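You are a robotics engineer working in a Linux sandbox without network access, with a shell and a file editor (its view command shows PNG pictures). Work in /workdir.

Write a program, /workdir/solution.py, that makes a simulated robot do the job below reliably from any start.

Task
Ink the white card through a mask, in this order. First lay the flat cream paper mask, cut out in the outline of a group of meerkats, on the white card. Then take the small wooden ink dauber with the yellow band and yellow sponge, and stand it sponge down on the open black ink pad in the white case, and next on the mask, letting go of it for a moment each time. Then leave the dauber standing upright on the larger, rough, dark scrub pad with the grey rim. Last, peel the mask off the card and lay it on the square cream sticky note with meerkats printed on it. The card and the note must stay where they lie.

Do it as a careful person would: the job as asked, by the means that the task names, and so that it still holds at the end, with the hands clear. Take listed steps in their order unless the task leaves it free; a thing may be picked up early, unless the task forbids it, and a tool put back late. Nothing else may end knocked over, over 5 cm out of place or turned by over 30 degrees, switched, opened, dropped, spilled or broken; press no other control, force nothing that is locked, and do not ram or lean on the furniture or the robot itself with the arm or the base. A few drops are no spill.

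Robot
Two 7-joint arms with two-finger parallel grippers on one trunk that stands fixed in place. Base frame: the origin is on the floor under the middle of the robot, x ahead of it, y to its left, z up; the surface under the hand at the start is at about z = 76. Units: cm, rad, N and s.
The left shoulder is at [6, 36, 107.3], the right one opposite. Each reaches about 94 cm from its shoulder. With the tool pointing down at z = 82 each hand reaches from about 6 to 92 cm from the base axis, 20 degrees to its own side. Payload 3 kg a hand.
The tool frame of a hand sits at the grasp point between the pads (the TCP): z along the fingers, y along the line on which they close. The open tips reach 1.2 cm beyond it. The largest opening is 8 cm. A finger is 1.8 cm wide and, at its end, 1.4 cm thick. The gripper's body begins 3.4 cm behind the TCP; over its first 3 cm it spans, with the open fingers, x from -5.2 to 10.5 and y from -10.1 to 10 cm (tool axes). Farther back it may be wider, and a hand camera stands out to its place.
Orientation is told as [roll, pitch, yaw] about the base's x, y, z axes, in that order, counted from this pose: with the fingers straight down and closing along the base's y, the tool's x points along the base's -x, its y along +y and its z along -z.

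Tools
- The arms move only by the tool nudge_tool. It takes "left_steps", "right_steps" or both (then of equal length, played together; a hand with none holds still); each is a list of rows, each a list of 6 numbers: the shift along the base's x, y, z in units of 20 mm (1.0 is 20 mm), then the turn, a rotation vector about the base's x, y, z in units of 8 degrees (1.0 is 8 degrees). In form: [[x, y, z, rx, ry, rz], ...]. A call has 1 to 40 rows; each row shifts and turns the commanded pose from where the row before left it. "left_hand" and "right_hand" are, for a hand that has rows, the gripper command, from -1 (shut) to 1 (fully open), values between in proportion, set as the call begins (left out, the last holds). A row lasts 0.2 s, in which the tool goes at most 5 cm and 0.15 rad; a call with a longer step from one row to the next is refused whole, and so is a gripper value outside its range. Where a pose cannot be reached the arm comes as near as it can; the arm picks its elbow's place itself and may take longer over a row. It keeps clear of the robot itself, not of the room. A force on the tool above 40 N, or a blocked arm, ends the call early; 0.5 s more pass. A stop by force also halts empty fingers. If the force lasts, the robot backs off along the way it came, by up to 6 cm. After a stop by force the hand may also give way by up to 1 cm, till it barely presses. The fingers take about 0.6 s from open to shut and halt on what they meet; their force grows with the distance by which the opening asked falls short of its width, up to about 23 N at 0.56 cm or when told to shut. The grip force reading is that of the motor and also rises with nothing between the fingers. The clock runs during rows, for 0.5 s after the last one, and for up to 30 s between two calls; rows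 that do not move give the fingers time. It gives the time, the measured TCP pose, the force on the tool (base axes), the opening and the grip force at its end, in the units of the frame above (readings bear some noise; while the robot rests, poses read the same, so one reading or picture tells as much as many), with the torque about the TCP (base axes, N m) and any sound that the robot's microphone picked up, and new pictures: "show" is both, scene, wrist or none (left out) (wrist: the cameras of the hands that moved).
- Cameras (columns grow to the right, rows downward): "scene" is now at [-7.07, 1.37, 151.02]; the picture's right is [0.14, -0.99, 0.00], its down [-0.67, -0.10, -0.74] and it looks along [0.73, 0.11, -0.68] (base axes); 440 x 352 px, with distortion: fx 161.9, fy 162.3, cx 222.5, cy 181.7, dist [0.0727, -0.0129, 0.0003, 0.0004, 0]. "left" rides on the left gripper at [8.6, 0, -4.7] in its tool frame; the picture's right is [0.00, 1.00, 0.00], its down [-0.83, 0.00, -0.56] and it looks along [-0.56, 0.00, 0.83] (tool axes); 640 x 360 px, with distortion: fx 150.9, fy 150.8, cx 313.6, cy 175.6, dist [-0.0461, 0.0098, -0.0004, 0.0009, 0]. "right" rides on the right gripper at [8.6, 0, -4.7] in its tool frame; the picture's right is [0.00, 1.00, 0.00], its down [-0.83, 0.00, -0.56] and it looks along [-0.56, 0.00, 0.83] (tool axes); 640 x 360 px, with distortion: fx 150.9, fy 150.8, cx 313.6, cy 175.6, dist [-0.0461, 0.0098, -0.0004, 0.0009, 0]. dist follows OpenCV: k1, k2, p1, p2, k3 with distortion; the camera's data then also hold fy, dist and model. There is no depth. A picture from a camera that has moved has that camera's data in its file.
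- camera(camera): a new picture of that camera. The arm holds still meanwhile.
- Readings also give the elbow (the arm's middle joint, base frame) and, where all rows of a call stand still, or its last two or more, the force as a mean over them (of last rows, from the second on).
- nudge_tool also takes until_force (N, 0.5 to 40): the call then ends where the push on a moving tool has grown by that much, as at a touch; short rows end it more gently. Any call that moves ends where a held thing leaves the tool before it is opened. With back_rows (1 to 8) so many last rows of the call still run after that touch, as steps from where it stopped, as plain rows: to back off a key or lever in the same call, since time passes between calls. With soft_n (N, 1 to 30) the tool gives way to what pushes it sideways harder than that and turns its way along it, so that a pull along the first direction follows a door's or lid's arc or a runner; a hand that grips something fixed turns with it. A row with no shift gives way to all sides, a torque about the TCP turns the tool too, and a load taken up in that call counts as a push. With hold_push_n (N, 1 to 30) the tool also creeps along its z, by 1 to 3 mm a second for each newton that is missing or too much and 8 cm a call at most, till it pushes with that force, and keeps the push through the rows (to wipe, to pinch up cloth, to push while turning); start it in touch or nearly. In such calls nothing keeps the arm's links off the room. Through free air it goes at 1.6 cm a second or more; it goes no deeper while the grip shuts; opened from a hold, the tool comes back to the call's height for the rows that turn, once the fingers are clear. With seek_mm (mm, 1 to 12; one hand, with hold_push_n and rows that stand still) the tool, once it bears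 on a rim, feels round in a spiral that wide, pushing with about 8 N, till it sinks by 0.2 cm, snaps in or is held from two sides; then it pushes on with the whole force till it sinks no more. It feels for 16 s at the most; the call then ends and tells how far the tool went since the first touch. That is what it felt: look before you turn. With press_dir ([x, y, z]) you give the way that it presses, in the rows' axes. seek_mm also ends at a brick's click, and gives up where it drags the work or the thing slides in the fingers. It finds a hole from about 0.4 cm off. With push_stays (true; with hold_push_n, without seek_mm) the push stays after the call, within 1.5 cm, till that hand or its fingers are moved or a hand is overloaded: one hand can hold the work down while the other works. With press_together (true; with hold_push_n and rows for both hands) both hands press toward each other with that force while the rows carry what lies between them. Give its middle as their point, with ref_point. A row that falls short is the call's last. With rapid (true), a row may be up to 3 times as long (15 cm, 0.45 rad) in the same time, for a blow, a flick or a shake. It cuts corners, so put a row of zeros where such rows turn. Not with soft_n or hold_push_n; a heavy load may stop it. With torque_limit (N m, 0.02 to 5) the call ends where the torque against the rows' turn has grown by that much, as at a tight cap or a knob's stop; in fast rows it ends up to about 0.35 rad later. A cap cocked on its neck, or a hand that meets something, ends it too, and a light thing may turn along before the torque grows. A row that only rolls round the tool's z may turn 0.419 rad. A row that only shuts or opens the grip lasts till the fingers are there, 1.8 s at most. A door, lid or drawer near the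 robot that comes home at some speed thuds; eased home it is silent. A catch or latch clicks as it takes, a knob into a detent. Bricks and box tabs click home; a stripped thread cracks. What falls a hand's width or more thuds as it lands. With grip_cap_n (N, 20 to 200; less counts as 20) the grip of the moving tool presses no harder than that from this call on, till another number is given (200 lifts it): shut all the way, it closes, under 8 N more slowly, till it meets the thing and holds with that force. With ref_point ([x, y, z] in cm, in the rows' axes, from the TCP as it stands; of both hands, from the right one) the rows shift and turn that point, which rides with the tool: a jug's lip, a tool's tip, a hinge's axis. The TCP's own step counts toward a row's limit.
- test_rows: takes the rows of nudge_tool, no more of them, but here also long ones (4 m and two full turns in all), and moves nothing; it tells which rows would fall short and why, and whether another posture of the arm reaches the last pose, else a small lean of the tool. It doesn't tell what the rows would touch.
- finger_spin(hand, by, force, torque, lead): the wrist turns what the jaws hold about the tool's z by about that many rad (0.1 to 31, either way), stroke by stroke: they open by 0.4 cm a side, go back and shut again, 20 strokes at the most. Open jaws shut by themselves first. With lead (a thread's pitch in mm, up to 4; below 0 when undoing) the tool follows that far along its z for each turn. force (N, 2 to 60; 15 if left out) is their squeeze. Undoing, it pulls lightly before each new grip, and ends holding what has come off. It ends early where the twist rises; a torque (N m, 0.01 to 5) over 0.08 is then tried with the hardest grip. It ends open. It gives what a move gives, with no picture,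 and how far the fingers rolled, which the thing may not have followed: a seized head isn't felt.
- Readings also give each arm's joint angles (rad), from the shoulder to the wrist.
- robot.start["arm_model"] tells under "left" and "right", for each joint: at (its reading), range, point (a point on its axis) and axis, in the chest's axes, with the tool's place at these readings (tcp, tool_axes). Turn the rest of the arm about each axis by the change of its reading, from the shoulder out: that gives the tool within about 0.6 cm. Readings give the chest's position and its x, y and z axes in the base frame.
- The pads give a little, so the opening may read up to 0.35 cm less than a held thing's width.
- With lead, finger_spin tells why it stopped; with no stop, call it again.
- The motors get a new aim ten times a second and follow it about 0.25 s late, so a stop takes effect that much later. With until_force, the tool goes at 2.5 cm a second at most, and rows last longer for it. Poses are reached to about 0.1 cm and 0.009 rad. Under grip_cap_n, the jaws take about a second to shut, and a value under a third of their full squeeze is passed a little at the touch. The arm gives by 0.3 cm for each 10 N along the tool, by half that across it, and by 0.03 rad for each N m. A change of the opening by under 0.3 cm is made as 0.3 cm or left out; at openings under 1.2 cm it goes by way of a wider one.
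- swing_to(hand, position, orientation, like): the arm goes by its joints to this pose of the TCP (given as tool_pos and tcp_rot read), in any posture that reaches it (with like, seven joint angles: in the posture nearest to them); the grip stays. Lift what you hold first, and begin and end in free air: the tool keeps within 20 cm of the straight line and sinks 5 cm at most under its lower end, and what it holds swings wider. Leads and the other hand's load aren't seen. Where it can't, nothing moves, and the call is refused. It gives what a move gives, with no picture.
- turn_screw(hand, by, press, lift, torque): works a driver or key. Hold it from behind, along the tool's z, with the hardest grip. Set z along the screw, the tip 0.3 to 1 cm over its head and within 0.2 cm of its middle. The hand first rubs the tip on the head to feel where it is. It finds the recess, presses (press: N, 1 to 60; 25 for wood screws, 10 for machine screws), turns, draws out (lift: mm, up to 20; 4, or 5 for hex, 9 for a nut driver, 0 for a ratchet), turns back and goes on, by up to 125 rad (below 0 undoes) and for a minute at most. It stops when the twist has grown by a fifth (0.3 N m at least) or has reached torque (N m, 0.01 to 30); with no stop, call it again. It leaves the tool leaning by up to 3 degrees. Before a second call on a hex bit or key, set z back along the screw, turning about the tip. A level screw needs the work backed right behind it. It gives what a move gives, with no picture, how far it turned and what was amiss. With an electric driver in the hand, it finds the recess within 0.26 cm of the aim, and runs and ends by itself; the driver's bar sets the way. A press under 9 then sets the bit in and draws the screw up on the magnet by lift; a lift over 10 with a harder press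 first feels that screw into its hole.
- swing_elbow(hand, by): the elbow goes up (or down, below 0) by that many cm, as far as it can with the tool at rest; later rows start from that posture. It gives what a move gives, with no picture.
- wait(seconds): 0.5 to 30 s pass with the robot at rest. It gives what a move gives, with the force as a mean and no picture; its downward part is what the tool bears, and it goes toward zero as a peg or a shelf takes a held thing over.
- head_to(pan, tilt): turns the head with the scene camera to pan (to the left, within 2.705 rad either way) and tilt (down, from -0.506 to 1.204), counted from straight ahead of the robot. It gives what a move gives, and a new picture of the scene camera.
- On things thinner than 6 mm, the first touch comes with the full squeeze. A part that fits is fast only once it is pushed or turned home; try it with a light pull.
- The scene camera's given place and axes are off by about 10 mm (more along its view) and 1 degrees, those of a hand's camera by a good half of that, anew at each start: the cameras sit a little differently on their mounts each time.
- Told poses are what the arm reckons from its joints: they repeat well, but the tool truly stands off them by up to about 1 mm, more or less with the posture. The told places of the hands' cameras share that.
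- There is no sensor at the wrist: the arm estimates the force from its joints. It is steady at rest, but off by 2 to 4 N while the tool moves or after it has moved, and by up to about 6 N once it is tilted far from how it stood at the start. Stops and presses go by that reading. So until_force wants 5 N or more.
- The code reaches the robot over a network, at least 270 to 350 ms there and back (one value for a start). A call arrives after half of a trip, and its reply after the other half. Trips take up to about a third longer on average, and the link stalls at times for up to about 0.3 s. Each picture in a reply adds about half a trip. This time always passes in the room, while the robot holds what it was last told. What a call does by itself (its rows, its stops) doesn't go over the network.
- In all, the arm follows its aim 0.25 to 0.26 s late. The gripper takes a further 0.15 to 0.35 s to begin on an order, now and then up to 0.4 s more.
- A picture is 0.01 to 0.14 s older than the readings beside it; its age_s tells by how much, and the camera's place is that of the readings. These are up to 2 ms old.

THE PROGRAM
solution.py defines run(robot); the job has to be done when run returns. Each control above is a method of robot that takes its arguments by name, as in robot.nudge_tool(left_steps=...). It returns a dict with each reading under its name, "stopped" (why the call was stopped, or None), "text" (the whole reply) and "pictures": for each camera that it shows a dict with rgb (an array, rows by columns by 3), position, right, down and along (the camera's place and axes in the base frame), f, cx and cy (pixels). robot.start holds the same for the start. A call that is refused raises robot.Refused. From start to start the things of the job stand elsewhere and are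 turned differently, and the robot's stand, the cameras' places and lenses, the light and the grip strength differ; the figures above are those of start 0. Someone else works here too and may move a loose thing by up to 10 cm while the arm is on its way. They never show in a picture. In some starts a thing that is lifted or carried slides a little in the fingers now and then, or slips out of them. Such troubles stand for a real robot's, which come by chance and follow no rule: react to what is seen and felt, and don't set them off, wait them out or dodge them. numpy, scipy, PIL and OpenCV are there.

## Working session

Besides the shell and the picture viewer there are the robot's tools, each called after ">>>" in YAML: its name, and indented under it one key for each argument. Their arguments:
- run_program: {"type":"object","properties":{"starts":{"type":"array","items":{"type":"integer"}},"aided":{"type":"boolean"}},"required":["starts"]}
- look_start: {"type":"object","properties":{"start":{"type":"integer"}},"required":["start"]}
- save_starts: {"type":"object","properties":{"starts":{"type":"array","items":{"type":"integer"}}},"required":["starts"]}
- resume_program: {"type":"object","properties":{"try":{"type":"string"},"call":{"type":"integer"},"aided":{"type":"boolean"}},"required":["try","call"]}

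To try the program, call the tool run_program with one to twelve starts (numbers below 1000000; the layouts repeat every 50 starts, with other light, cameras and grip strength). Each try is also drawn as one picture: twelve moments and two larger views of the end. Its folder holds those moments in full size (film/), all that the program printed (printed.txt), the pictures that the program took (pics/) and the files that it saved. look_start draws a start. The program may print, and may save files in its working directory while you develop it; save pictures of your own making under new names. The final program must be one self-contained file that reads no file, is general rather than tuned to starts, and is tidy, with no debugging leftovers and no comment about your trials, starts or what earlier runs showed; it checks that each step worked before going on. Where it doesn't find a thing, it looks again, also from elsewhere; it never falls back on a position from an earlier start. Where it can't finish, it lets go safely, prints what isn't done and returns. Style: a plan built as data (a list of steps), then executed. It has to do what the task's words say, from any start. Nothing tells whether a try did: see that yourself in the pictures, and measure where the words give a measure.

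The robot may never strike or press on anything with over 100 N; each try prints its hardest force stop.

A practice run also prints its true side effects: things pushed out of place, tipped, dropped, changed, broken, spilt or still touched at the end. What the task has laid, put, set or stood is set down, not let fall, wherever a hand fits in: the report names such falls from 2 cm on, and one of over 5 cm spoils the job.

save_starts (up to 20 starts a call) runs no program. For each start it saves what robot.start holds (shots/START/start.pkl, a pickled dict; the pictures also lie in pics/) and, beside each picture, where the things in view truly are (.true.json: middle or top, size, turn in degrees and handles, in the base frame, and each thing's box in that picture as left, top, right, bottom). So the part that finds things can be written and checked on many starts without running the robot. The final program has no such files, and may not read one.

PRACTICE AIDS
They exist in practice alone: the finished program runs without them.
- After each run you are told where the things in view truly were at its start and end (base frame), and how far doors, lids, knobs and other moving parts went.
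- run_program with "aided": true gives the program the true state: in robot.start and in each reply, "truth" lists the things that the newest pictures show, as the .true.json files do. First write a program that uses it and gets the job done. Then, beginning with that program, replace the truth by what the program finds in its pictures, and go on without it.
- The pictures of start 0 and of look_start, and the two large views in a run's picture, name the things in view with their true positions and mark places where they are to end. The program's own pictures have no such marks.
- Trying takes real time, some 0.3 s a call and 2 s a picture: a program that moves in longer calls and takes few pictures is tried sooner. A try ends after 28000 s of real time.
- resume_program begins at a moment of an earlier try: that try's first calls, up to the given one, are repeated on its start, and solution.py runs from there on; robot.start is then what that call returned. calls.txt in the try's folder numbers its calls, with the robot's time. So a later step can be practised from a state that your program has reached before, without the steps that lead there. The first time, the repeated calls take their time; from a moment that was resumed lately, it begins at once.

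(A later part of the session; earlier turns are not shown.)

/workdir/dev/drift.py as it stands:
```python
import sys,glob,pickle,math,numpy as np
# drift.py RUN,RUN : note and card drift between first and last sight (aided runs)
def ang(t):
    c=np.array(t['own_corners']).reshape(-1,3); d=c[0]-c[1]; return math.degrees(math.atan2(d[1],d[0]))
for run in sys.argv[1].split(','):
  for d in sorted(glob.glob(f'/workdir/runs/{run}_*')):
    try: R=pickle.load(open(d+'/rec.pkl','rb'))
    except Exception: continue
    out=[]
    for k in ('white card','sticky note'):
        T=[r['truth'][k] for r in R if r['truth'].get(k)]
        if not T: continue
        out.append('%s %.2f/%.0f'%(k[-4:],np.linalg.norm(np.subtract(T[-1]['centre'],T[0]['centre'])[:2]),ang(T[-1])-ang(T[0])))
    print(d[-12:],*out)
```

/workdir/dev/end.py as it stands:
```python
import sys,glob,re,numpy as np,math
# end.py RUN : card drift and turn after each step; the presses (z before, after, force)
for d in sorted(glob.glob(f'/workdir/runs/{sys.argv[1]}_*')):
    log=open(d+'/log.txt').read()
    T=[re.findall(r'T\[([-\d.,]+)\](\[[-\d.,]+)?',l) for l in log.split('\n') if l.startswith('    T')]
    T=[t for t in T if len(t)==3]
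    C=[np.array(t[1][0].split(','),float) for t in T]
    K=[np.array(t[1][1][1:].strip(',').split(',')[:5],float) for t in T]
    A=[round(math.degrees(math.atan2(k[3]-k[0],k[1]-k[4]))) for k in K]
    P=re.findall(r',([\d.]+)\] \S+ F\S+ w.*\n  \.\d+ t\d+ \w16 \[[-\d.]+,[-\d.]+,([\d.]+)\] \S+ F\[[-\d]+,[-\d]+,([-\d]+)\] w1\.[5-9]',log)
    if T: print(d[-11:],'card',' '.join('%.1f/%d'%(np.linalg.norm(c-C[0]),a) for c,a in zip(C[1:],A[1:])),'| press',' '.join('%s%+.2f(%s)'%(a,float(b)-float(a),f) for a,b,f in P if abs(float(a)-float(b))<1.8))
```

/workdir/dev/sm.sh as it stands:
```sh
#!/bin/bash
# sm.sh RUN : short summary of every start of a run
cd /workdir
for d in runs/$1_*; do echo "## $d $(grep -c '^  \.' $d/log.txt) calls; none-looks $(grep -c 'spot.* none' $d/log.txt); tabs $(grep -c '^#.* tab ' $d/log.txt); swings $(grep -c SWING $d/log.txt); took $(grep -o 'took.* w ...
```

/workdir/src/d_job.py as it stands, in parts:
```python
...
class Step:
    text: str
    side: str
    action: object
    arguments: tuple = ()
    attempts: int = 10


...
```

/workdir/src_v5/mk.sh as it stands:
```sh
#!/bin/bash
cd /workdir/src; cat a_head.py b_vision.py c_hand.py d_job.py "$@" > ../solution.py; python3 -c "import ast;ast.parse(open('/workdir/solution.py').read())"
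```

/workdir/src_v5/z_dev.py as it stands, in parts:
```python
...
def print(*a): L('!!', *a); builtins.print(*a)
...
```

View /workdir/pics/m.png

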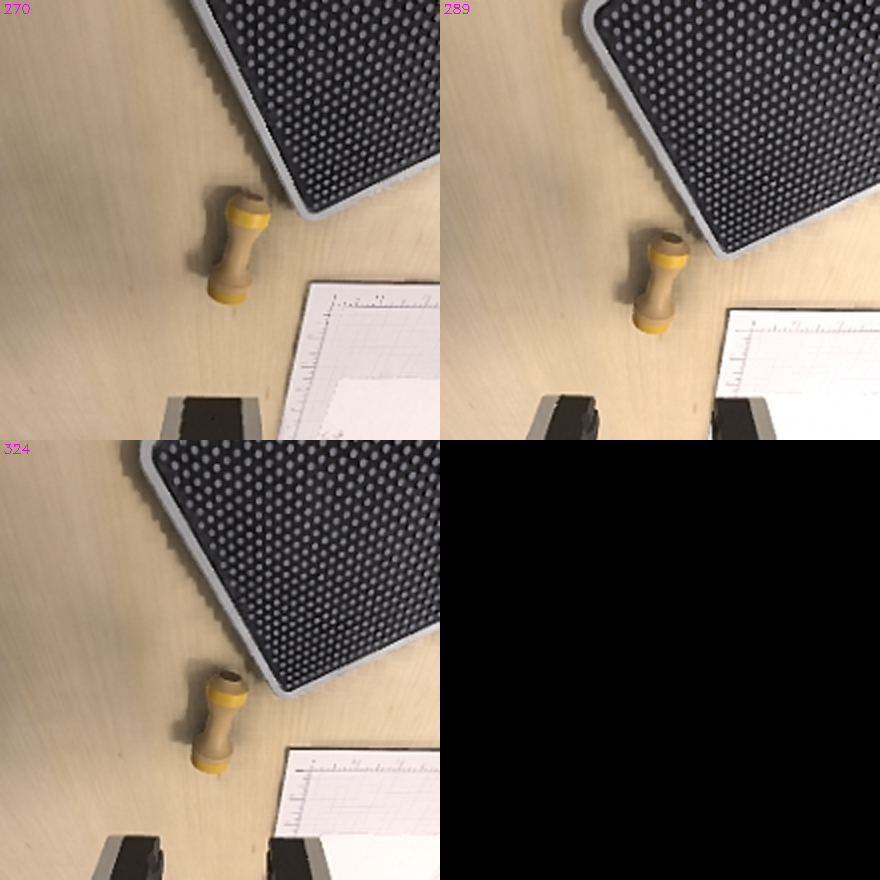

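```bash
cd /workdir; grep 'passed its' runs/071_start64/log.txt | sed -E 's/ e\[[^]]*\]//' | cut -c1-330; echo; grep -c 'passed its' runs/0[5-7]*/log.txt | grep -v ':0'; sed -n '/^#128\b/,/^#129/p;/^#129/,/^#144/p' runs/071_start64/log.txt | sed -E 's/ q\[[^]]*\] e\[[^]]*\]//' | cut -c1-140 | head -20
```

```text
  .258 t531 l31 [43.54,25.07,77.46] [-0.002,-0.344,-1.690] F[-1,1,1] w3.61 g0 q[-0.4,0.4,0.7,2.7,0.7,0.2,-2.2] STOP stopped in row 28 (left hand): the force on the tool passed its limit at 40 N (the readings are from after the stop); the commanded pose is now the measured one 
  .273 t558 l31 [44.83,28.86,78.64] [-0.005,-0.346,-1.796] F[1,1,1] w3.61 g0 q[0.5,0.3,-0.4,2.6,1.0,0.5,-2.6] STOP stopped in row 17 (left hand): the force on the tool passed its limit at 40 N (the readings are from after the stop); the commanded pose is now the measured one 
  .293 t594 l2 [44.74,28.54,78.40] [0.004,0.003,-1.792] F[1,1,2] w3.28 g0 q[0.5,0.3,-0.2,2.7,0.3,0.2,-1.8] STOP stopped in row 2 (left hand): the force on the tool passed its limit at 40 N (the readings are from after the stop); the commanded pose is now the measured one 
!! recover: the left hand was stopped in row 2 (left hand): the force on the tool passed its limit at 40 N (the readings are from after the stop); the commanded pose is now the measured one

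runs/069_start65/log.txt:4
runs/069_start70/log.txt:12
runs/071_start64/log.txt:4
#129 gripped w1.68
  .130 t277 l5 [44.01,18.16,84.18] [0.000,-0.351,1.561] F[1,1,3] w1.68 g33  
  .131 t279 l5 [43.98,18.21,91.22] [-0.002,-0.351,1.561] F[2,2,1] w1.68 g33  
  .132 t283 l13 [47.52,25.87,84.60] [-0.002,-0.002,-0.005] F[1,-0,2] w1.68 g32  
  .133 t286 l13 [50.94,33.40,84.84] [-0.004,0.002,-1.567] F[1,1,2] w1.68 g33  
  .134 t287 l1 [50.95,33.42,84.84] [-0.003,0.002,-1.576] F[2,-1,2] w1.68 g33  
#134 spot scrub pad [50.91,36.47,77.40] 31.0 s0.80 T[50.9,36.5,76.7] 
  .135 t292 l13 [50.92,34.93,84.60] [0.004,-0.003,0.000] F[0,-1,3] w1.68 g33  
  .136 t295 l15 [50.93,36.12,84.20] [-0.260,1.038,1.115] F[0,0,2] w0.00 g26 STOP stopped in row 13 (left hand): the held thing left the tool
!! recover: the dauber slipped out of the fingers
  .137 t296 l2 [50.95,36.10,87.15] [-0.260,1.035,1.114] F[0,-0,2] w0.00 g26  
  .138 t298 l3 [50.95,36.10,91.25] [-0.260,1.035,1.114] F[-0,-0,-1] w0.00 g25  
  .139 t300 lSWING [50.96,36.11,91.26] [-0.258,1.033,1.114] F[2,2,1] w0.00 g26  
  .140 t304 l13 [50.99,34.79,86.05] [-0.002,0.002,-0.115] F[-0,1,3] w0.00 g26  
  .141 t307 l12 [50.81,33.52,84.81] [-0.002,0.004,-1.572] F[1,1,2] w0.00 g26  
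  .142 t308 l1 [50.82,33.52,84.81] [-0.002,0.003,-1.567] F[1,1,2] w0.00 g25  
#142 spot scrub pad [50.91,36.47,77.40] 31.0 s0.77 T[50.9,36.5,76.7] 
  .143 t310 l2 [50.87,36.05,84.54] [0.000,-0.005,-1.569] F[1,0,3] w0.00 g25  
  .144 t311 l1 [50.89,36.08,84.53] [0.000,-0.003,-1.569] F[2,0,3] w0.00 g26  
#144 spot dauber [48.90,33.32,77.40] 217.0 s0.94 FALLEN T[48.9,33.7,78.4] tilt 92
```

```bash
cd /workdir; cat > dev/slips.py <<'EOF'
import glob,re,sys
# slips.py : per run, dauber carries and slips
for d in sorted(glob.glob('/workdir/runs/0[5-9]*')+glob.glob('/workdir/runs/1*')):
    try: log=open(d+'/log.txt').read()
    except Exception: continue
    n=len(re.findall('gripped',log)); s=len(re.findall('slipped',log))
    if n: print(d.split('/')[-1],'%d/%d'%(s,n),end=' | ')
EOF
python3 dev/slips.py
```

```text
052_start52 0/4 | 052_start67 1/4 | 052_start82 0/3 | 052_start87 0/3 | 055_start51 0/3 | 055_start54 1/4 | 055_start55 0/3 | 055_start56 1/5 | 055_start57 0/3 | 055_start58 0/1 | 055_start59 1/5 | 055_start60 2/6 | 061_start102 0/1 | 061_start58 0/1 | 063_start52 0/4 | 063_start58 2/7 | 063_start60 0/3 | 065_start52 0/4 | 065_start53 0/3 | 065_start61 2/4 | 065_start62 0/3 | 069_start63 0/3 | 069_start64 3/6 | 069_start65 0/7 | 069_start66 2/6 | 069_start68 0/3 | 069_start69 0/4 | 069_start70 2/8 | 069_start71 0/4 | 069_start72 0/3 | 069_start73 0/4 | 070_start74 0/12 | 070_start75 0/12 | 071_start64 6/5 | 072_start64 2/12 | 
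```

```bash
cd /workdir; sed -i 's/attempts: int = 10/attempts: int = 20/' src/d_job.py; cd src; ./mk.sh z_dev.py
```

```text
(no output)
```

>>> run_program:
  starts: [65,70,76,77,78,79,80,81]
  aided: true

```text
start 65: the program ran to its end; ended at 840 s after 421 calls; force stops 0; side effects: none; picture: runs/073_start65/film.png
truly, at the start (base frame, cm): flat meerkat mask middle [41.4, -5.0, 76.0], its own corners [[40.0, -1.6, 76.0], [40.0, -8.4, 76.0], [43.9, -6.2, 76.0], [44.1, -5.1, 76.0]], 100% lying open; white stamped card middle [55.9, 0.5, 76.3], its own corners [[50.8, 6.9, 76.3], [50.8, -5.8, 76.3], [61.0, -5.8, 76.3], [61.0, 6.9, 76.3]], 100% lying open; yellow ink dauber middle [38.6, -39.5, 78.5], turned -46.0 degrees; black ink pad middle [69.3, -21.2, 77.7], turned -84.0 degrees; stamp scrub pad middle [44.2, 29.9, 76.7], turned 103.0 degrees; stamped sticky note middle [53.8, -14.3, 76.5], its own corners [[50.0, -10.5, 76.3], [50.0, -18.1, 76.3], [57.6, -18.1, 76.8], [57.5, -10.5, 76.8]], 100% lying open; ink pad lid middle [69.3, -21.2, 76.7], turned -84.0 degrees; grid paper pad middle [61.7, -7.1, 76.1], turned -90.0 degrees; meerkat stamp middle [69.1, 4.4, 78.3], turned -87.0 degrees; cream card middle [51.5, -51.0, 76.0], its own corners [[47.5, -46.0, 76.0], [48.1, -56.4, 76.0], [55.5, -56.1, 76.0], [54.9, -45.6, 76.0]], 100% lying open; lid of the red ink pad middle [64.7, -50.0, 77.7], turned to -0.0 degrees (shut 0.0, open 170.0); large acrylic block middle [69.8, 3.9, 77.1], turned -86.0 degrees; red ink pad middle [65.0, -50.0, 76.7], turned -90.0 degrees
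truly, at the end (base frame, cm): flat meerkat mask middle [53.3, -14.3, 76.5], its own corners [[51.9, -10.9, 76.3], [52.1, -17.7, 76.3], [54.8, -15.4, 77.5], [54.8, -14.3, 77.4]], 100% lying open; white stamped card middle [56.1, 0.2, 76.3], its own corners [[50.8, 6.4, 76.3], [51.3, -6.3, 76.3], [61.5, -5.9, 76.3], [61.0, 6.8, 76.3]], 100% lying open; yellow ink dauber middle [44.2, 30.0, 79.9], turned 132.0 degrees; black ink pad middle [69.3, -21.2, 77.7], turned -84.0 degrees; stamp scrub pad middle [44.2, 29.9, 76.7], turned 103.0 degrees; stamped sticky note middle [53.8, -14.3, 76.5], its own corners [[50.0, -10.5, 76.3], [50.1, -18.1, 76.3], [57.6, -18.1, 76.8], [57.6, -10.5, 76.8]], 100% lying open; cream card middle [51.5, -51.0, 76.0], its own corners [[47.5, -46.0, 76.0], [48.1, -56.4, 76.0], [55.5, -56.1, 76.0], [54.9, -45.6, 76.0]], 100% lying open; lid of the red ink pad middle [64.7, -50.0, 77.7], turned to -0.0 degrees (shut 0.0, open 170.0); red ink pad middle [65.0, -50.0, 76.7], turned -90.0 degrees; red cap middle [69.0, 45.0, 77.6], turned -90.0 degrees; red ink cube middle [69.0, 45.0, 76.8], turned -90.0 degrees; blue cap middle [71.0, 38.0, 77.6], turned -90.0 degrees; blue card middle [51.0, -65.0, 76.0], its own corners [[47.7, -59.5, 76.0], [46.9, -70.0, 76.0], [54.3, -70.5, 76.0], [55.0, -60.0, 76.0]], 100% lying open; blue ink cube middle [71.0, 38.0, 76.8], turned -90.0 degrees; ink pad lid middle [69.4, -21.2, 76.7], turned -84.0 degrees; stamping press middle [60.5, 65.0, 77.3], turned -90.0 degrees
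truly, parts that move: lid of the red ink pad turns from 0 (shut) to 170 (open) degrees: -0 at the start, -0 to -0 on the way, -0 at the end; lid of the blue ink pad turns from 0 (shut) to 170 (open) degrees: -0 at the start, -0 to -0 on the way, -0 at the end
stand the dauber on the mask: the dauber slipped out of the fingers
stand the dauber on the mask: the dauber slipped out of the fingers
stand the dauber on the mask: the dauber slipped out of the fingers
stand the dauber on the mask: the dauber slipped out of the fingers

start 70: the program ran to its end; ended at 559 s after 285 calls; force stops 0; side effects: none; picture: runs/073_start70/film.png
truly, at the start (base frame, cm): flat meerkat mask middle [46.4, -5.0, 76.0], its own corners [[45.0, -1.6, 76.0], [45.0, -8.4, 76.0], [48.9, -6.2, 76.0], [49.1, -5.1, 76.0]], 100% lying open; white stamped card middle [60.9, 0.5, 76.3], its own corners [[55.8, 6.9, 76.3], [55.8, -5.8, 76.3], [66.0, -5.8, 76.3], [66.0, 6.9, 76.3]], 100% lying open; yellow ink dauber middle [37.3, -14.0, 78.5], turned -57.0 degrees; black ink pad middle [74.3, -21.2, 77.7], turned -84.0 degrees; stamp scrub pad middle [38.7, 15.6, 76.7], turned -66.0 degrees; stamped sticky note middle [58.8, -14.3, 76.5], its own corners [[55.0, -10.5, 76.3], [55.0, -18.1, 76.3], [62.6, -18.1, 76.8], [62.5, -10.5, 76.8]], 100% lying open; meerkat stamp middle [74.1, 4.4, 78.3], turned -87.0 degrees; cream card middle [56.5, -51.0, 76.0], its own corners [[52.5, -46.0, 76.0], [53.1, -56.4, 76.0], [60.5, -56.1, 76.0], [59.9, -45.6, 76.0]], 100% lying open; large acrylic block middle [74.8, 3.9, 77.1], turned -86.0 degrees; ink pad lid middle [74.3, -21.2, 76.7], turned -84.0 degrees; blue cap middle [76.0, 38.0, 77.6], turned -90.0 degrees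; blue ink cube middle [76.0, 38.0, 76.8], turned -90.0 degrees; grid paper pad middle [66.7, -7.1, 76.1], turned -90.0 degrees; lid of the red ink pad middle [69.7, -50.0, 77.7], turned to -0.0 degrees (shut 0.0, open 170.0); red ink pad middle [70.0, -50.0, 76.7], turned -90.0 degrees; red cap middle [74.0, 45.0, 77.6], turned -90.0 degrees
truly, at the end (base frame, cm): flat meerkat mask middle [58.4, -14.4, 76.5], its own corners [[57.2, -10.9, 76.3], [57.1, -17.7, 76.3], [59.6, -15.5, 77.6], [59.6, -14.4, 77.5]], 100% lying open; white stamped card middle [61.0, 0.5, 76.3], its own corners [[56.0, 6.9, 76.3], [56.0, -5.8, 76.3], [66.1, -5.8, 76.3], [66.1, 6.9, 76.3]], 100% lying open; yellow ink dauber middle [38.8, 15.2, 79.9], turned -5.0 degrees; black ink pad middle [74.4, -21.2, 77.7], turned -84.0 degrees; stamp scrub pad middle [38.7, 15.6, 76.7], turned -66.0 degrees; stamped sticky note middle [58.8, -14.3, 76.3], its own corners [[55.0, -10.5, 76.3], [55.1, -18.1, 76.3], [62.6, -18.1, 76.3], [62.6, -10.5, 76.3]], 100% lying open; cream card middle [56.5, -51.0, 76.0], its own corners [[52.5, -46.0, 76.0], [53.1, -56.4, 76.0], [60.5, -56.1, 76.0], [59.9, -45.6, 76.0]], 100% lying open; lid of the red ink pad middle [69.7, -50.0, 77.7], turned to -0.0 degrees (shut 0.0, open 170.0); red ink pad middle [70.0, -50.0, 76.7], turned -90.0 degrees; blue card middle [56.0, -65.0, 76.0], its own corners [[52.7, -59.5, 76.0], [51.9, -70.0, 76.0], [59.3, -70.5, 76.0], [60.0, -60.0, 76.0]], 100% lying open; red cap middle [74.0, 45.0, 77.6], turned -90.0 degrees; red ink cube middle [74.0, 45.0, 76.8], turned -90.0 degrees; blue cap middle [76.0, 38.0, 77.6], turned -90.0 degrees; blue ink cube middle [76.0, 38.0, 76.8], turned -90.0 degrees; stamping press middle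 [65.5, 65.0, 77.3], turned -90.0 degrees; ink pad lid middle [74.3, -21.2, 76.7], turned -84.0 degrees
truly, parts that move: lid of the red ink pad turns from 0 (shut) to 170 (open) degrees: -0 at the start, -0 to -0 on the way, -0 at the end; lid of the blue ink pad turns from 0 (shut) to 170 (open) degrees: -0 at the start, -0 to -0 on the way, -0 at the end
leave the dauber on the scrub pad: the dauber slipped out of the fingers

start 76: the program ran to its end; ended at 595 s after 305 calls; force stops 0; side effects: none; picture: runs/073_start76/film.png
truly, at the start (base frame, cm): flat meerkat mask middle [41.4, -5.0, 76.0], its own corners [[40.0, -1.6, 76.0], [40.0, -8.4, 76.0], [43.9, -6.2, 76.0], [44.1, -5.1, 76.0]], 100% lying open; white stamped card middle [55.9, 0.5, 76.3], its own corners [[50.8, 6.9, 76.3], [50.8, -5.8, 76.3], [61.0, -5.8, 76.3], [61.0, 6.9, 76.3]], 100% lying open; yellow ink dauber middle [34.8, -32.3, 78.5], turned 0.0 degrees; black ink pad middle [69.3, -21.2, 77.7], turned -84.0 degrees; stamp scrub pad middle [33.1, 30.9, 76.7], turned 5.0 degrees; stamped sticky note middle [53.8, -14.3, 76.5], its own corners [[50.0, -10.5, 76.3], [50.0, -18.1, 76.3], [57.6, -18.1, 76.8], [57.5, -10.5, 76.8]], 100% lying open; ink pad lid middle [69.3, -21.2, 76.7], turned -84.0 degrees; grid paper pad middle [61.7, -7.1, 76.1], turned -90.0 degrees; meerkat stamp middle [69.1, 4.4, 78.3], turned -87.0 degrees; large acrylic block middle [69.8, 3.9, 77.1], turned -86.0 degrees; blue cap middle [71.0, 38.0, 77.6], turned -90.0 degrees; blue ink cube middle [71.0, 38.0, 76.8], turned -90.0 degrees; cream card middle [51.5, -51.0, 76.0], its own corners [[47.5, -46.0, 76.0], [48.1, -56.4, 76.0], [55.5, -56.1, 76.0], [54.9, -45.6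, 76.0]], 100% lying open; lid of the red ink pad middle [64.7, -50.0, 77.7], turned to -0.0 degrees (shut 0.0, open 170.0); small acrylic block middle [87.0, 15.0, 76.8], turned -95.0 degrees; red cap middle [69.0, 45.0, 77.6], turned -90.0 degrees
truly, at the end (base frame, cm): flat meerkat mask middle [53.5, -14.5, 76.5], its own corners [[51.9, -11.2, 76.3], [52.5, -17.9, 76.3], [54.6, -15.4, 77.6], [54.6, -14.3, 77.5]], 100% lying open; white stamped card middle [56.0, 0.5, 76.3], its own corners [[51.0, 6.8, 76.3], [50.9, -5.9, 76.3], [61.1, -5.9, 76.3], [61.1, 6.8, 76.3]], 100% lying open; yellow ink dauber middle [32.6, 31.3, 79.9], turned -77.0 degrees; black ink pad middle [69.3, -21.2, 77.7], turned -84.0 degrees; stamp scrub pad middle [33.1, 30.9, 76.7], turned 5.0 degrees; stamped sticky note middle [53.8, -14.3, 76.3], its own corners [[50.0, -10.5, 76.3], [50.1, -18.1, 76.3], [57.6, -18.1, 76.3], [57.6, -10.5, 76.3]], 100% lying open; cream card middle [51.5, -51.0, 76.0], its own corners [[47.5, -46.0, 76.0], [48.1, -56.4, 76.0], [55.5, -56.1, 76.0], [54.9, -45.6, 76.0]], 100% lying open; lid of the red ink pad middle [64.7, -50.0, 77.7], turned to -0.0 degrees (shut 0.0, open 170.0); red ink pad middle [65.0, -50.0, 76.7], turned -90.0 degrees; red cap middle [69.0, 45.0, 77.6], turned -90.0 degrees; red ink cube middle [69.0, 45.0, 76.8], turned -90.0 degrees; blue cap middle [71.0, 38.0, 77.6], turned -90.0 degrees; blue ink cube middle [71.0, 38.0, 76.8], turned -90.0 degrees; blue card middle [51.0, -65.0, 76.0], its own corners [[47.7, -59.5, 76.0], [46.9, -70.0, 76.0], [54.3, -70.5, 76.0], [55.0, -60.0, 76.0]], 100% lying open; ink pad lid middle [69.3, -21.2, 76.7], turned -84.0 degrees; stamping press middle [60.5, 65.0, 77.3], turned -90.0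 degrees
truly, parts that move: lid of the red ink pad turns from 0 (shut) to 170 (open) degrees: -0 at the start, -0 to -0 on the way, -0 at the end; lid of the blue ink pad turns from 0 (shut) to 170 (open) degrees: -0 at the start, -0 to -0 on the way, -0 at the end
leave the dauber on the scrub pad: the dauber slipped out of the fingers

start 77: the program ran to its end; ended at 586 s after 311 calls; force stops 1, the hardest at 40 N; side effects: none; picture: runs/073_start77/film.png
truly, at the start (base frame, cm): flat meerkat mask middle [41.4, 0.0, 76.0], its own corners [[40.0, 3.4, 76.0], [40.0, -3.4, 76.0], [43.9, -1.2, 76.0], [44.1, -0.1, 76.0]], 100% lying open; white stamped card middle [55.9, 5.6, 76.3], its own corners [[50.8, 11.9, 76.3], [50.8, -0.8, 76.3], [61.0, -0.8, 76.3], [61.0, 11.9, 76.3]], 100% lying open; yellow ink dauber middle [43.1, -14.5, 78.5], turned 135.0 degrees; black ink pad middle [69.3, -16.2, 77.7], turned -84.0 degrees; stamp scrub pad middle [50.2, 33.1, 76.7], turned 116.0 degrees; stamped sticky note middle [53.8, -9.3, 76.5], its own corners [[50.0, -5.5, 76.3], [50.0, -13.1, 76.3], [57.6, -13.0, 76.8], [57.5, -5.4, 76.8]], 100% lying open; ink pad lid middle [69.3, -16.2, 76.7], turned -84.0 degrees; grid paper pad middle [61.7, -2.1, 76.1], turned -90.0 degrees; lid of the red ink pad middle [64.7, -45.0, 77.7], turned to -0.0 degrees (shut 0.0, open 170.0); red ink pad middle [65.0, -45.0, 76.7], turned -90.0 degrees; birthday cling stamp middle [87.5, -23.0, 76.2], turned -88.0 degrees; meerkat stamp middle [69.1, 9.4, 78.3], turned -87.0 degrees; star cling stamp middle [87.6, -13.5, 76.2], turned -100.0 degrees; wooden sun stamp middle [82.5, -42.0, 77.2], turned -86.0 degrees; large acrylic block middle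 [69.8, 8.9, 77.1], turned -86.0 degrees; cream card middle [51.5, -46.0, 76.0], its own corners [[47.5, -41.0, 76.0], [48.1, -51.4, 76.0], [55.5, -51.0, 76.0], [54.9, -40.6, 76.0]], 100% lying open
truly, at the end (base frame, cm): flat meerkat mask middle [53.1, -9.4, 76.5], its own corners [[51.4, -6.1, 76.3], [52.2, -12.9, 76.3], [54.6, -10.3, 77.6], [54.6, -9.2, 77.5]], 100% lying open; white stamped card middle [55.6, 5.7, 76.3], its own corners [[51.1, 12.4, 76.3], [50.1, -0.2, 76.3], [60.2, -1.1, 76.3], [61.2, 11.6, 76.3]], 100% lying open; yellow ink dauber middle [50.3, 33.1, 79.9], turned 135.0 degrees; black ink pad middle [69.3, -16.2, 77.7], turned -84.0 degrees; stamp scrub pad middle [50.2, 33.1, 76.7], turned 116.0 degrees; stamped sticky note middle [53.8, -9.3, 76.5], its own corners [[50.0, -5.5, 76.3], [50.1, -13.1, 76.3], [57.6, -13.1, 76.8], [57.5, -5.5, 76.8]], 100% lying open; cream card middle [51.5, -46.0, 76.0], its own corners [[47.5, -41.0, 76.0], [48.1, -51.4, 76.0], [55.5, -51.0, 76.0], [54.9, -40.6, 76.0]], 100% lying open; lid of the red ink pad middle [64.7, -45.0, 77.7], turned to -0.0 degrees (shut 0.0, open 170.0); red ink pad middle [65.0, -45.0, 76.7], turned -90.0 degrees; blue card middle [51.0, -60.0, 76.0], its own corners [[47.7, -54.5, 76.0], [46.9, -65.0, 76.0], [54.3, -65.5, 76.0], [55.1, -55.0, 76.0]], 100% lying open; blue cap middle [71.0, 43.0, 77.6], turned -90.0 degrees; red cap middle [69.0, 50.0, 77.6], turned -90.0 degrees; blue ink cube middle [71.0, 43.0, 76.8], turned -90.0 degrees; red ink cube middle [69.0, 50.0, 76.8], turned -90.0 degrees; lid of the blue ink pad middle [64.7, -60.0, 77.7], turned to -0.0 degrees (shut 0.0, open 170.0); blue ink pad middle [65.0, -60.0, 76.7], turned -90.0 degrees
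truly, parts that move: lid of the red ink pad turns from 0 (shut) to 170 (open) degrees: -0 at the start, -0 to -0 on the way, -0 at the end; lid of the blue ink pad turns from 0 (shut) to 170 (open) degrees: -0 at the start, -0 to -0 on the way, -0 at the end
stand the dauber on the mask: the dauber does not stand on the mask

start 78: the program ran to its end; ended at 603 s after 301 calls; force stops 0; side effects: none; picture: runs/073_start78/film.png
truly, at the start (base frame, cm): flat meerkat mask middle [41.4, 0.0, 76.0], its own corners [[40.0, 3.4, 76.0], [40.0, -3.4, 76.0], [43.9, -1.2, 76.0], [44.1, -0.1, 76.0]], 100% lying open; white stamped card middle [55.9, 5.6, 76.3], its own corners [[50.8, 11.9, 76.3], [50.8, -0.8, 76.3], [61.0, -0.8, 76.3], [61.0, 11.9, 76.3]], 100% lying open; yellow ink dauber middle [22.8, -10.9, 78.5], turned -124.0 degrees; black ink pad middle [69.3, -16.2, 77.7], turned -84.0 degrees; stamp scrub pad middle [38.1, 33.7, 76.7], turned -8.0 degrees; stamped sticky note middle [53.8, -9.3, 76.5], its own corners [[50.0, -5.5, 76.3], [50.0, -13.1, 76.3], [57.6, -13.0, 76.8], [57.5, -5.4, 76.8]], 100% lying open; ink pad lid middle [69.3, -16.2, 76.7], turned -84.0 degrees; lid of the red ink pad middle [64.7, -45.0, 77.7], turned to -0.0 degrees (shut 0.0, open 170.0); red ink pad middle [65.0, -45.0, 76.7], turned -90.0 degrees; meerkat stamp middle [69.1, 9.4, 78.3], turned -87.0 degrees; cream card middle [51.5, -46.0, 76.0], its own corners [[47.5, -41.0, 76.0], [48.1, -51.4, 76.0], [55.5, -51.0, 76.0], [54.9, -40.6, 76.0]], 100% lying open; large acrylic block middle [69.8, 8.9, 77.1], turned -86.0 degrees; wooden sun stamp middle [82.5, -42.0, 77.2], turned -86.0 degrees; birthday cling stamp middle [87.5, -23.0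, 76.2], turned -88.0 degrees; grid paper pad middle [61.7, -2.1, 76.1], turned -90.0 degrees; wooden tree stamp middle [82.5, -49.8, 77.2], turned -96.0 degrees
truly, at the end (base frame, cm): flat meerkat mask middle [53.0, -9.5, 76.5], its own corners [[51.5, -6.2, 76.3], [51.9, -12.9, 76.3], [54.6, -10.6, 77.5], [54.5, -9.5, 77.5]], 100% lying open; white stamped card middle [56.3, 5.1, 76.3], its own corners [[50.8, 11.1, 76.3], [51.7, -1.5, 76.3], [61.8, -0.8, 76.3], [60.9, 11.8, 76.3]], 100% lying open; yellow ink dauber middle [37.6, 33.9, 79.9], turned -91.0 degrees; black ink pad middle [69.3, -16.2, 77.7], turned -84.0 degrees; stamp scrub pad middle [38.1, 33.7, 76.7], turned -8.0 degrees; stamped sticky note middle [53.8, -9.3, 76.3], its own corners [[50.0, -5.5, 76.3], [50.0, -13.1, 76.3], [57.6, -13.1, 76.3], [57.5, -5.5, 76.3]], 100% lying open; cream card middle [51.5, -46.0, 76.0], its own corners [[47.5, -41.0, 76.0], [48.1, -51.4, 76.0], [55.5, -51.0, 76.0], [54.9, -40.6, 76.0]], 100% lying open; lid of the red ink pad middle [64.7, -45.0, 77.7], turned to -0.0 degrees (shut 0.0, open 170.0); red ink pad middle [65.0, -45.0, 76.7], turned -90.0 degrees; blue card middle [51.0, -60.0, 76.0], its own corners [[47.7, -54.5, 76.0], [46.9, -65.0, 76.0], [54.3, -65.5, 76.0], [55.1, -55.0, 76.0]], 100% lying open; blue cap middle [71.0, 43.0, 77.6], turned -90.0 degrees; red cap middle [69.0, 50.0, 77.6], turned -90.0 degrees; blue ink cube middle [71.0, 43.0, 76.8], turned -90.0 degrees; red ink cube middle [69.0, 50.0, 76.8], turned -90.0 degrees; lid of the blue ink pad middle [64.7, -60.0, 77.7], turned to -0.0 degrees (shut 0.0, open 170.0); blue ink pad middle [65.0, -60.0, 76.7], turned -90.0 degrees
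truly, parts that move: lid of the red ink pad turns from 0 (shut) to 170 (open) degrees: -0 at the start, -0 to -0 on the way, -0 at the end; lid of the blue ink pad turns from 0 (shut) to 170 (open) degrees: -0 at the start, -0 to -0 on the way, -0 at the end
leave the dauber on the scrub pad: the dauber slipped out of the fingers
leave the dauber on the scrub pad: the dauber slipped out of the fingers

start 79: the program ran to its end; ended at 474 s after 247 calls; force stops 0; side effects: none; picture: runs/073_start79/film.png
truly, at the start (base frame, cm): flat meerkat mask middle [41.4, 0.0, 76.0], its own corners [[40.0, 3.4, 76.0], [40.0, -3.4, 76.0], [43.9, -1.2, 76.0], [44.1, -0.1, 76.0]], 100% lying open; white stamped card middle [55.9, 5.6, 76.3], its own corners [[50.8, 11.9, 76.3], [50.8, -0.8, 76.3], [61.0, -0.8, 76.3], [61.0, 11.9, 76.3]], 100% lying open; yellow ink dauber middle [36.6, -27.5, 78.5], turned 51.0 degrees; black ink pad middle [69.3, -16.2, 77.7], turned -84.0 degrees; stamp scrub pad middle [54.8, 36.4, 76.7], turned -30.0 degrees; stamped sticky note middle [53.8, -9.3, 76.5], its own corners [[50.0, -5.5, 76.3], [50.0, -13.1, 76.3], [57.6, -13.0, 76.8], [57.5, -5.4, 76.8]], 100% lying open; ink pad lid middle [69.3, -16.2, 76.7], turned -84.0 degrees; lid of the red ink pad middle [64.7, -45.0, 77.7], turned to -0.0 degrees (shut 0.0, open 170.0); red ink pad middle [65.0, -45.0, 76.7], turned -90.0 degrees; cream card middle [51.5, -46.0, 76.0], its own corners [[47.5, -41.0, 76.0], [48.1, -51.4, 76.0], [55.5, -51.0, 76.0], [54.9, -40.6, 76.0]], 100% lying open; wooden sun stamp middle [82.5, -42.0, 77.2], turned -86.0 degrees; grid paper pad middle [61.7, -2.1, 76.1], turned -90.0 degrees; meerkat stamp middle [69.1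, 9.4, 78.3], turned -87.0 degrees; birthday cling stamp middle [87.5, -23.0, 76.2], turned -88.0 degrees; large acrylic block middle [69.8, 8.9, 77.1], turned -86.0 degrees; star cling stamp middle [87.6, -13.5, 76.2], turned -100.0 degrees
truly, at the end (base frame, cm): flat meerkat mask middle [53.2, -9.5, 76.5], its own corners [[51.6, -6.2, 76.3], [52.0, -12.9, 76.3], [54.7, -10.5, 77.6], [54.7, -9.4, 77.5]], 100% lying open; white stamped card middle [56.1, 5.5, 76.3], its own corners [[50.9, 11.8, 76.3], [51.0, -0.9, 76.3], [61.2, -0.8, 76.3], [61.1, 11.9, 76.3]], 100% lying open; yellow ink dauber middle [54.7, 36.7, 79.9], turned 42.0 degrees; black ink pad middle [69.3, -16.2, 77.7], turned -84.0 degrees; stamp scrub pad middle [54.8, 36.4, 76.7], turned -30.0 degrees; stamped sticky note middle [53.8, -9.3, 76.5], its own corners [[50.0, -5.5, 76.3], [50.1, -13.1, 76.3], [57.6, -13.1, 76.8], [57.5, -5.5, 76.8]], 100% lying open; cream card middle [51.5, -46.0, 76.0], its own corners [[47.5, -41.0, 76.0], [48.1, -51.4, 76.0], [55.5, -51.0, 76.0], [54.9, -40.6, 76.0]], 100% lying open; lid of the red ink pad middle [64.7, -45.0, 77.7], turned to -0.0 degrees (shut 0.0, open 170.0); red ink pad middle [65.0, -45.0, 76.7], turned -90.0 degrees; blue card middle [51.0, -60.0, 76.0], its own corners [[47.7, -54.5, 76.0], [46.9, -65.0, 76.0], [54.3, -65.5, 76.0], [55.1, -55.0, 76.0]], 100% lying open; blue cap middle [71.0, 43.0, 77.6], turned -90.0 degrees; red cap middle [69.0, 50.0, 77.6], turned -90.0 degrees; blue ink cube middle [71.0, 43.0, 76.8], turned -90.0 degrees; red ink cube middle [69.0, 50.0, 76.8], turned -90.0 degrees; lid of the blue ink pad middle [64.7, -60.0, 77.7], turned to -0.0 degrees (shut 0.0, open 170.0); blue ink pad middle [65.0, -60.0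, 76.7], turned -90.0 degrees
truly, parts that move: lid of the red ink pad turns from 0 (shut) to 170 (open) degrees: -0 at the start, -0 to -0 on the way, -0 at the end; lid of the blue ink pad turns from 0 (shut) to 170 (open) degrees: -0 at the start, -0 to -0 on the way, -0 at the end

start 80: the program ran to its end; ended at 523 s after 261 calls; force stops 0; side effects: none; picture: runs/073_start80/film.png
truly, at the start (base frame, cm): flat meerkat mask middle [51.4, 0.0, 76.0], its own corners [[50.0, 3.4, 76.0], [50.0, -3.4, 76.0], [53.9, -1.2, 76.0], [54.1, -0.1, 76.0]], 100% lying open; white stamped card middle [65.9, 5.6, 76.3], its own corners [[60.8, 11.9, 76.3], [60.8, -0.8, 76.3], [71.0, -0.8, 76.3], [71.0, 11.9, 76.3]], 100% lying open; yellow ink dauber middle [33.9, -26.2, 78.5], turned 54.0 degrees; black ink pad middle [79.3, -16.2, 77.7], turned -84.0 degrees; stamp scrub pad middle [45.4, 26.6, 76.7], turned 51.0 degrees; stamped sticky note middle [63.8, -9.3, 76.5], its own corners [[60.0, -5.5, 76.3], [60.0, -13.1, 76.3], [67.6, -13.0, 76.8], [67.5, -5.4, 76.8]], 100% lying open; ink pad lid middle [79.3, -16.2, 76.7], turned -84.0 degrees; cream card middle [61.5, -46.0, 76.0], its own corners [[57.5, -41.0, 76.0], [58.1, -51.4, 76.0], [65.5, -51.0, 76.0], [64.9, -40.6, 76.0]], 100% lying open; lid of the red ink pad middle [74.7, -45.0, 77.7], turned to -0.0 degrees (shut 0.0, open 170.0); grid paper pad middle [71.7, -2.1, 76.1], turned -90.0 degrees; red ink pad middle [75.0, -45.0, 76.7], turned -90.0 degrees; wooden sun stamp middle [92.5, -42.0, 77.2], turned -86.0 degrees; birthday cling stamp middle [97.5, -23.0, 76.2], turned -88.0 degrees; meerkat stamp middle [79.1, 9.4, 78.3], turned -87.0 degrees; blue card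 middle [61.0, -60.0, 76.0], its own corners [[57.7, -54.5, 76.0], [56.9, -65.0, 76.0], [64.3, -65.5, 76.0], [65.1, -55.0, 76.0]], 100% lying open; large acrylic block middle [79.8, 8.9, 77.1], turned -86.0 degrees
truly, at the end (base frame, cm): flat meerkat mask middle [63.3, -9.4, 76.5], its own corners [[61.8, -6.1, 76.3], [62.2, -12.8, 76.3], [64.7, -10.5, 77.4], [64.6, -9.4, 77.3]], 100% lying open; white stamped card middle [66.0, 5.5, 76.3], its own corners [[60.9, 11.9, 76.3], [60.9, -0.8, 76.3], [71.1, -0.8, 76.3], [71.0, 11.9, 76.3]], 100% lying open; yellow ink dauber middle [45.7, 26.9, 79.9], turned 52.0 degrees; black ink pad middle [79.4, -16.2, 77.7], turned -84.0 degrees; stamp scrub pad middle [45.4, 26.6, 76.7], turned 51.0 degrees; stamped sticky note middle [63.8, -9.3, 76.3], its own corners [[60.0, -5.5, 76.3], [60.1, -13.1, 76.3], [67.6, -13.1, 76.3], [67.6, -5.5, 76.3]], 100% lying open; cream card middle [61.5, -46.0, 76.0], its own corners [[57.5, -41.0, 76.0], [58.1, -51.4, 76.0], [65.5, -51.0, 76.0], [64.9, -40.6, 76.0]], 100% lying open; blue card middle [61.0, -60.0, 76.0], its own corners [[57.7, -54.5, 76.0], [56.9, -65.0, 76.0], [64.3, -65.5, 76.0], [65.1, -55.0, 76.0]], 100% lying open; lid of the red ink pad middle [74.7, -45.0, 77.7], turned to -0.0 degrees (shut 0.0, open 170.0); red ink pad middle [75.0, -45.0, 76.7], turned -90.0 degrees; red cap middle [79.0, 50.0, 77.6], turned -90.0 degrees
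truly, parts that move: lid of the red ink pad turns from 0 (shut) to 170 (open) degrees: -0 at the start, -0 to -0 on the way, -0 at the end

start 81: the program ran to its end; ended at 652 s after 325 calls; force stops 0; side effects: none; picture: runs/073_start81/film.png
truly, at the start (base frame, cm): flat meerkat mask middle [41.4, 5.0, 76.0], its own corners [[40.0, 8.4, 76.0], [40.0, 1.6, 76.0], [43.9, 3.8, 76.0], [44.1, 4.9, 76.0]], 100% lying open; white stamped card middle [55.9, 10.5, 76.3], its own corners [[50.8, 16.9, 76.3], [50.8, 4.2, 76.3], [61.0, 4.2, 76.3], [61.0, 16.9, 76.3]], 100% lying open; yellow ink dauber middle [32.7, -3.3, 78.5], turned -128.0 degrees; black ink pad middle [69.3, -11.2, 77.7], turned -84.0 degrees; stamp scrub pad middle [30.1, 20.6, 76.7], turned -82.0 degrees; stamped sticky note middle [53.8, -4.3, 76.5], its own corners [[50.0, -0.5, 76.3], [50.0, -8.1, 76.3], [57.6, -8.1, 76.8], [57.5, -0.5, 76.8]], 100% lying open; meerkat stamp middle [69.1, 14.4, 78.3], turned -87.0 degrees; ink pad lid middle [69.3, -11.2, 76.7], turned -84.0 degrees; large acrylic block middle [69.8, 13.9, 77.1], turned -86.0 degrees; lid of the red ink pad middle [64.7, -40.0, 77.7], turned to -0.0 degrees (shut 0.0, open 170.0); grid paper pad middle [61.7, 2.9, 76.1], turned -90.0 degrees; cream card middle [51.5, -41.0, 76.0], its own corners [[47.5, -36.0, 76.0], [48.1, -46.4, 76.0], [55.5, -46.1, 76.0], [54.9, -35.6, 76.0]], 100% lying open; red ink pad middle [65.0, -40.0, 76.7], turned -90.0 degrees; blue cap middle [71.0, 48.0, 77.6], turned -90.0 degrees; blue ink cube middle [71.0, 48.0, 76.8], turned -90.0 degrees
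truly, at the end (base frame, cm): flat meerkat mask middle [53.2, -4.4, 76.4], its own corners [[51.6, -1.0, 76.3], [52.0, -7.8, 76.3], [54.5, -5.4, 77.4], [54.5, -4.3, 77.4]], 100% lying open; white stamped card middle [56.0, 10.5, 76.3], its own corners [[50.8, 16.7, 76.3], [51.1, 4.0, 76.3], [61.2, 4.2, 76.3], [61.0, 16.9, 76.3]], 100% lying open; yellow ink dauber middle [29.9, 21.0, 79.9], turned 15.0 degrees; black ink pad middle [69.4, -11.2, 77.7], turned -84.0 degrees; stamp scrub pad middle [30.1, 20.6, 76.7], turned -82.0 degrees; stamped sticky note middle [53.8, -4.3, 76.5], its own corners [[50.0, -0.5, 76.3], [50.1, -8.1, 76.3], [57.6, -8.1, 76.8], [57.5, -0.5, 76.8]], 100% lying open; cream card middle [51.5, -41.0, 76.0], its own corners [[47.5, -36.0, 76.0], [48.1, -46.4, 76.0], [55.5, -46.1, 76.0], [54.9, -35.6, 76.0]], 100% lying open; blue card middle [51.0, -55.0, 76.0], its own corners [[47.7, -49.5, 76.0], [46.9, -60.0, 76.0], [54.3, -60.5, 76.0], [55.0, -50.0, 76.0]], 100% lying open; lid of the red ink pad middle [64.7, -40.0, 77.7], turned to -0.0 degrees (shut 0.0, open 170.0); red ink pad middle [65.0, -40.0, 76.7], turned -90.0 degrees; lid of the blue ink pad middle [64.7, -55.0, 77.7], turned to -0.0 degrees (shut 0.0, open 170.0); blue ink pad middle [65.0, -55.0, 76.7], turned -90.0 degrees; blue cap middle [71.0, 48.0, 77.6], turned -90.0 degrees; blue ink cube middle [71.0, 48.0, 76.8], turned -90.0 degrees; red cap middle [69.0, 55.0, 77.6], turned -90.0 degrees; red ink cube middle [69.0, 55.0, 76.8], turned -90.0 degrees
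truly, parts that move: lid of the red ink pad turns from 0 (shut) to 170 (open) degrees: -0 at the start, -0 to -0 on the way, -0 at the end; lid of the blue ink pad turns from 0 (shut) to 170 (open) degrees: -0 at the start, -0 to -0 on the way, -0 at the end
leave the dauber on the scrub pad: the dauber slipped out of the fingers
leave the dauber on the scrub pad: the dauber slipped out of the fingers
```

```bash
cd /workdir; dev/sm.sh 073; python3 dev/end.py 073; python3 dev/drift.py 073
```

```text
## runs/073_start65 421 calls; none-looks 12; tabs 1; swings 2; took w0.11 w0.13 ; blot 0.64
!! stand the dauber on the mask: the dauber slipped out of the fingers
!! stand the dauber on the mask: the dauber slipped out of the fingers
!! stand the dauber on the mask: the dauber slipped out of the fingers
!! stand the dauber on the mask: the dauber slipped out of the fingers
## runs/073_start70 285 calls; none-looks 2; tabs 1; swings 0; took w0.06 w0.13 ; blot 0.67
!! leave the dauber on the scrub pad: the dauber slipped out of the fingers
## runs/073_start76 305 calls; none-looks 5; tabs 1; swings 9; took w0.10 w0.13 ; blot 0.69
!! leave the dauber on the scrub pad: the dauber slipped out of the fingers
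## runs/073_start77 311 calls; none-looks 5; tabs 1; swings 0; took w0.06 w0.11 ; blot 1.07
!! stand the dauber on the mask: the dauber does not stand on the mask
  .65 t126 l17 [61.05,11.10,77.94] [-0.065,0.834,1.525] F[-1,-1,-0] w1.20 g0 q[0.1,0.7,0.2,2.0,1.4,0.7,0.6] e[32,31,127] STOP stopped in row 13 (left hand): the force on the tool passed its limit at 40 N (the readings are from after the sto
## runs/073_start78 301 calls; none-looks 3; tabs 1; swings 1; took w0.11 w0.11 ; blot 0.52
!! leave the dauber on the scrub pad: the dauber slipped out of the fingers
!! leave the dauber on the scrub pad: the dauber slipped out of the fingers
## runs/073_start79 247 calls; none-looks 4; tabs 1; swings 0; took w0.06 w0.10 ; blot 0.57
## runs/073_start80 261 calls; none-looks 3; tabs 1; swings 3; took w0.10 w0.11 ; blot 0.64
## runs/073_start81 325 calls; none-looks 5; tabs 1; swings 3; took w0.08 w0.11 ; blot 0.76
!! leave the dauber on the scrub pad: the dauber slipped out of the fingers
!! leave the dauber on the scrub pad: the dauber slipped out of the fingers
073_start65 card 0.1/0 0.1/0 0.1/0 0.1/0 0.4/2 | press 82.63-0.04(9) 83.14-0.18(9) 83.37-0.19(9) 81.44-0.01(11)
073_start70 card 0.1/0 0.1/0 0.1/0 0.1/0 0.1/0 | press 79.97-0.03(12) 82.58-0.05(9) 80.37-0.05(10) 82.27-0.02(9)
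073_start76 card 0.0/0 0.0/0 0.1/0 0.1/0 0.1/0 | press 83.33-0.13(9) 80.37-0.05(10) 82.09-0.07(11)
073_start77 card 0.4/-5 0.4/-5 0.3/-5 0.3/-5 0.3/-5 | press 82.52-0.03(9) 80.46-0.09(11) 82.48-0.02(9) 80.40-0.05(10) 81.48-0.01(10)
073_start78 card 0.1/1 0.1/1 0.6/4 0.6/4 0.6/4 | press 82.56-0.04(11) 80.32-0.08(10) 82.12-0.02(11)
073_start79 card 0.0/0 0.0/0 0.1/0 0.1/0 0.2/0 | press 82.56-0.04(10) 80.32-0.04(10) 81.44-0.01(10)
073_start80 card 0.0/0 0.0/0 0.1/0 0.1/0 0.1/0 | press 82.67-0.03(10) 80.37-0.04(10) 81.43-0.05(10)
073_start81 card 0.0/0 0.0/0 0.1/0 0.1/0 0.1/1 | press 79.94+0.00(11) 82.51-0.01(9) 80.38-0.04(9) 81.99-0.01(8)
/073_start65 card 0.36/2 note 0.00/1
/073_start70 card 0.10/0 note 0.00/1
/073_start76 card 0.10/-0 note 0.00/1
/073_start77 card 0.32/-5 note 0.00/1
/073_start78 card 0.64/4 note 0.00/0
/073_start79 card 0.22/0 note 0.00/1
/073_start80 card 0.14/0 note 0.00/1
/073_start81 card 0.10/1 note 0.00/1
```

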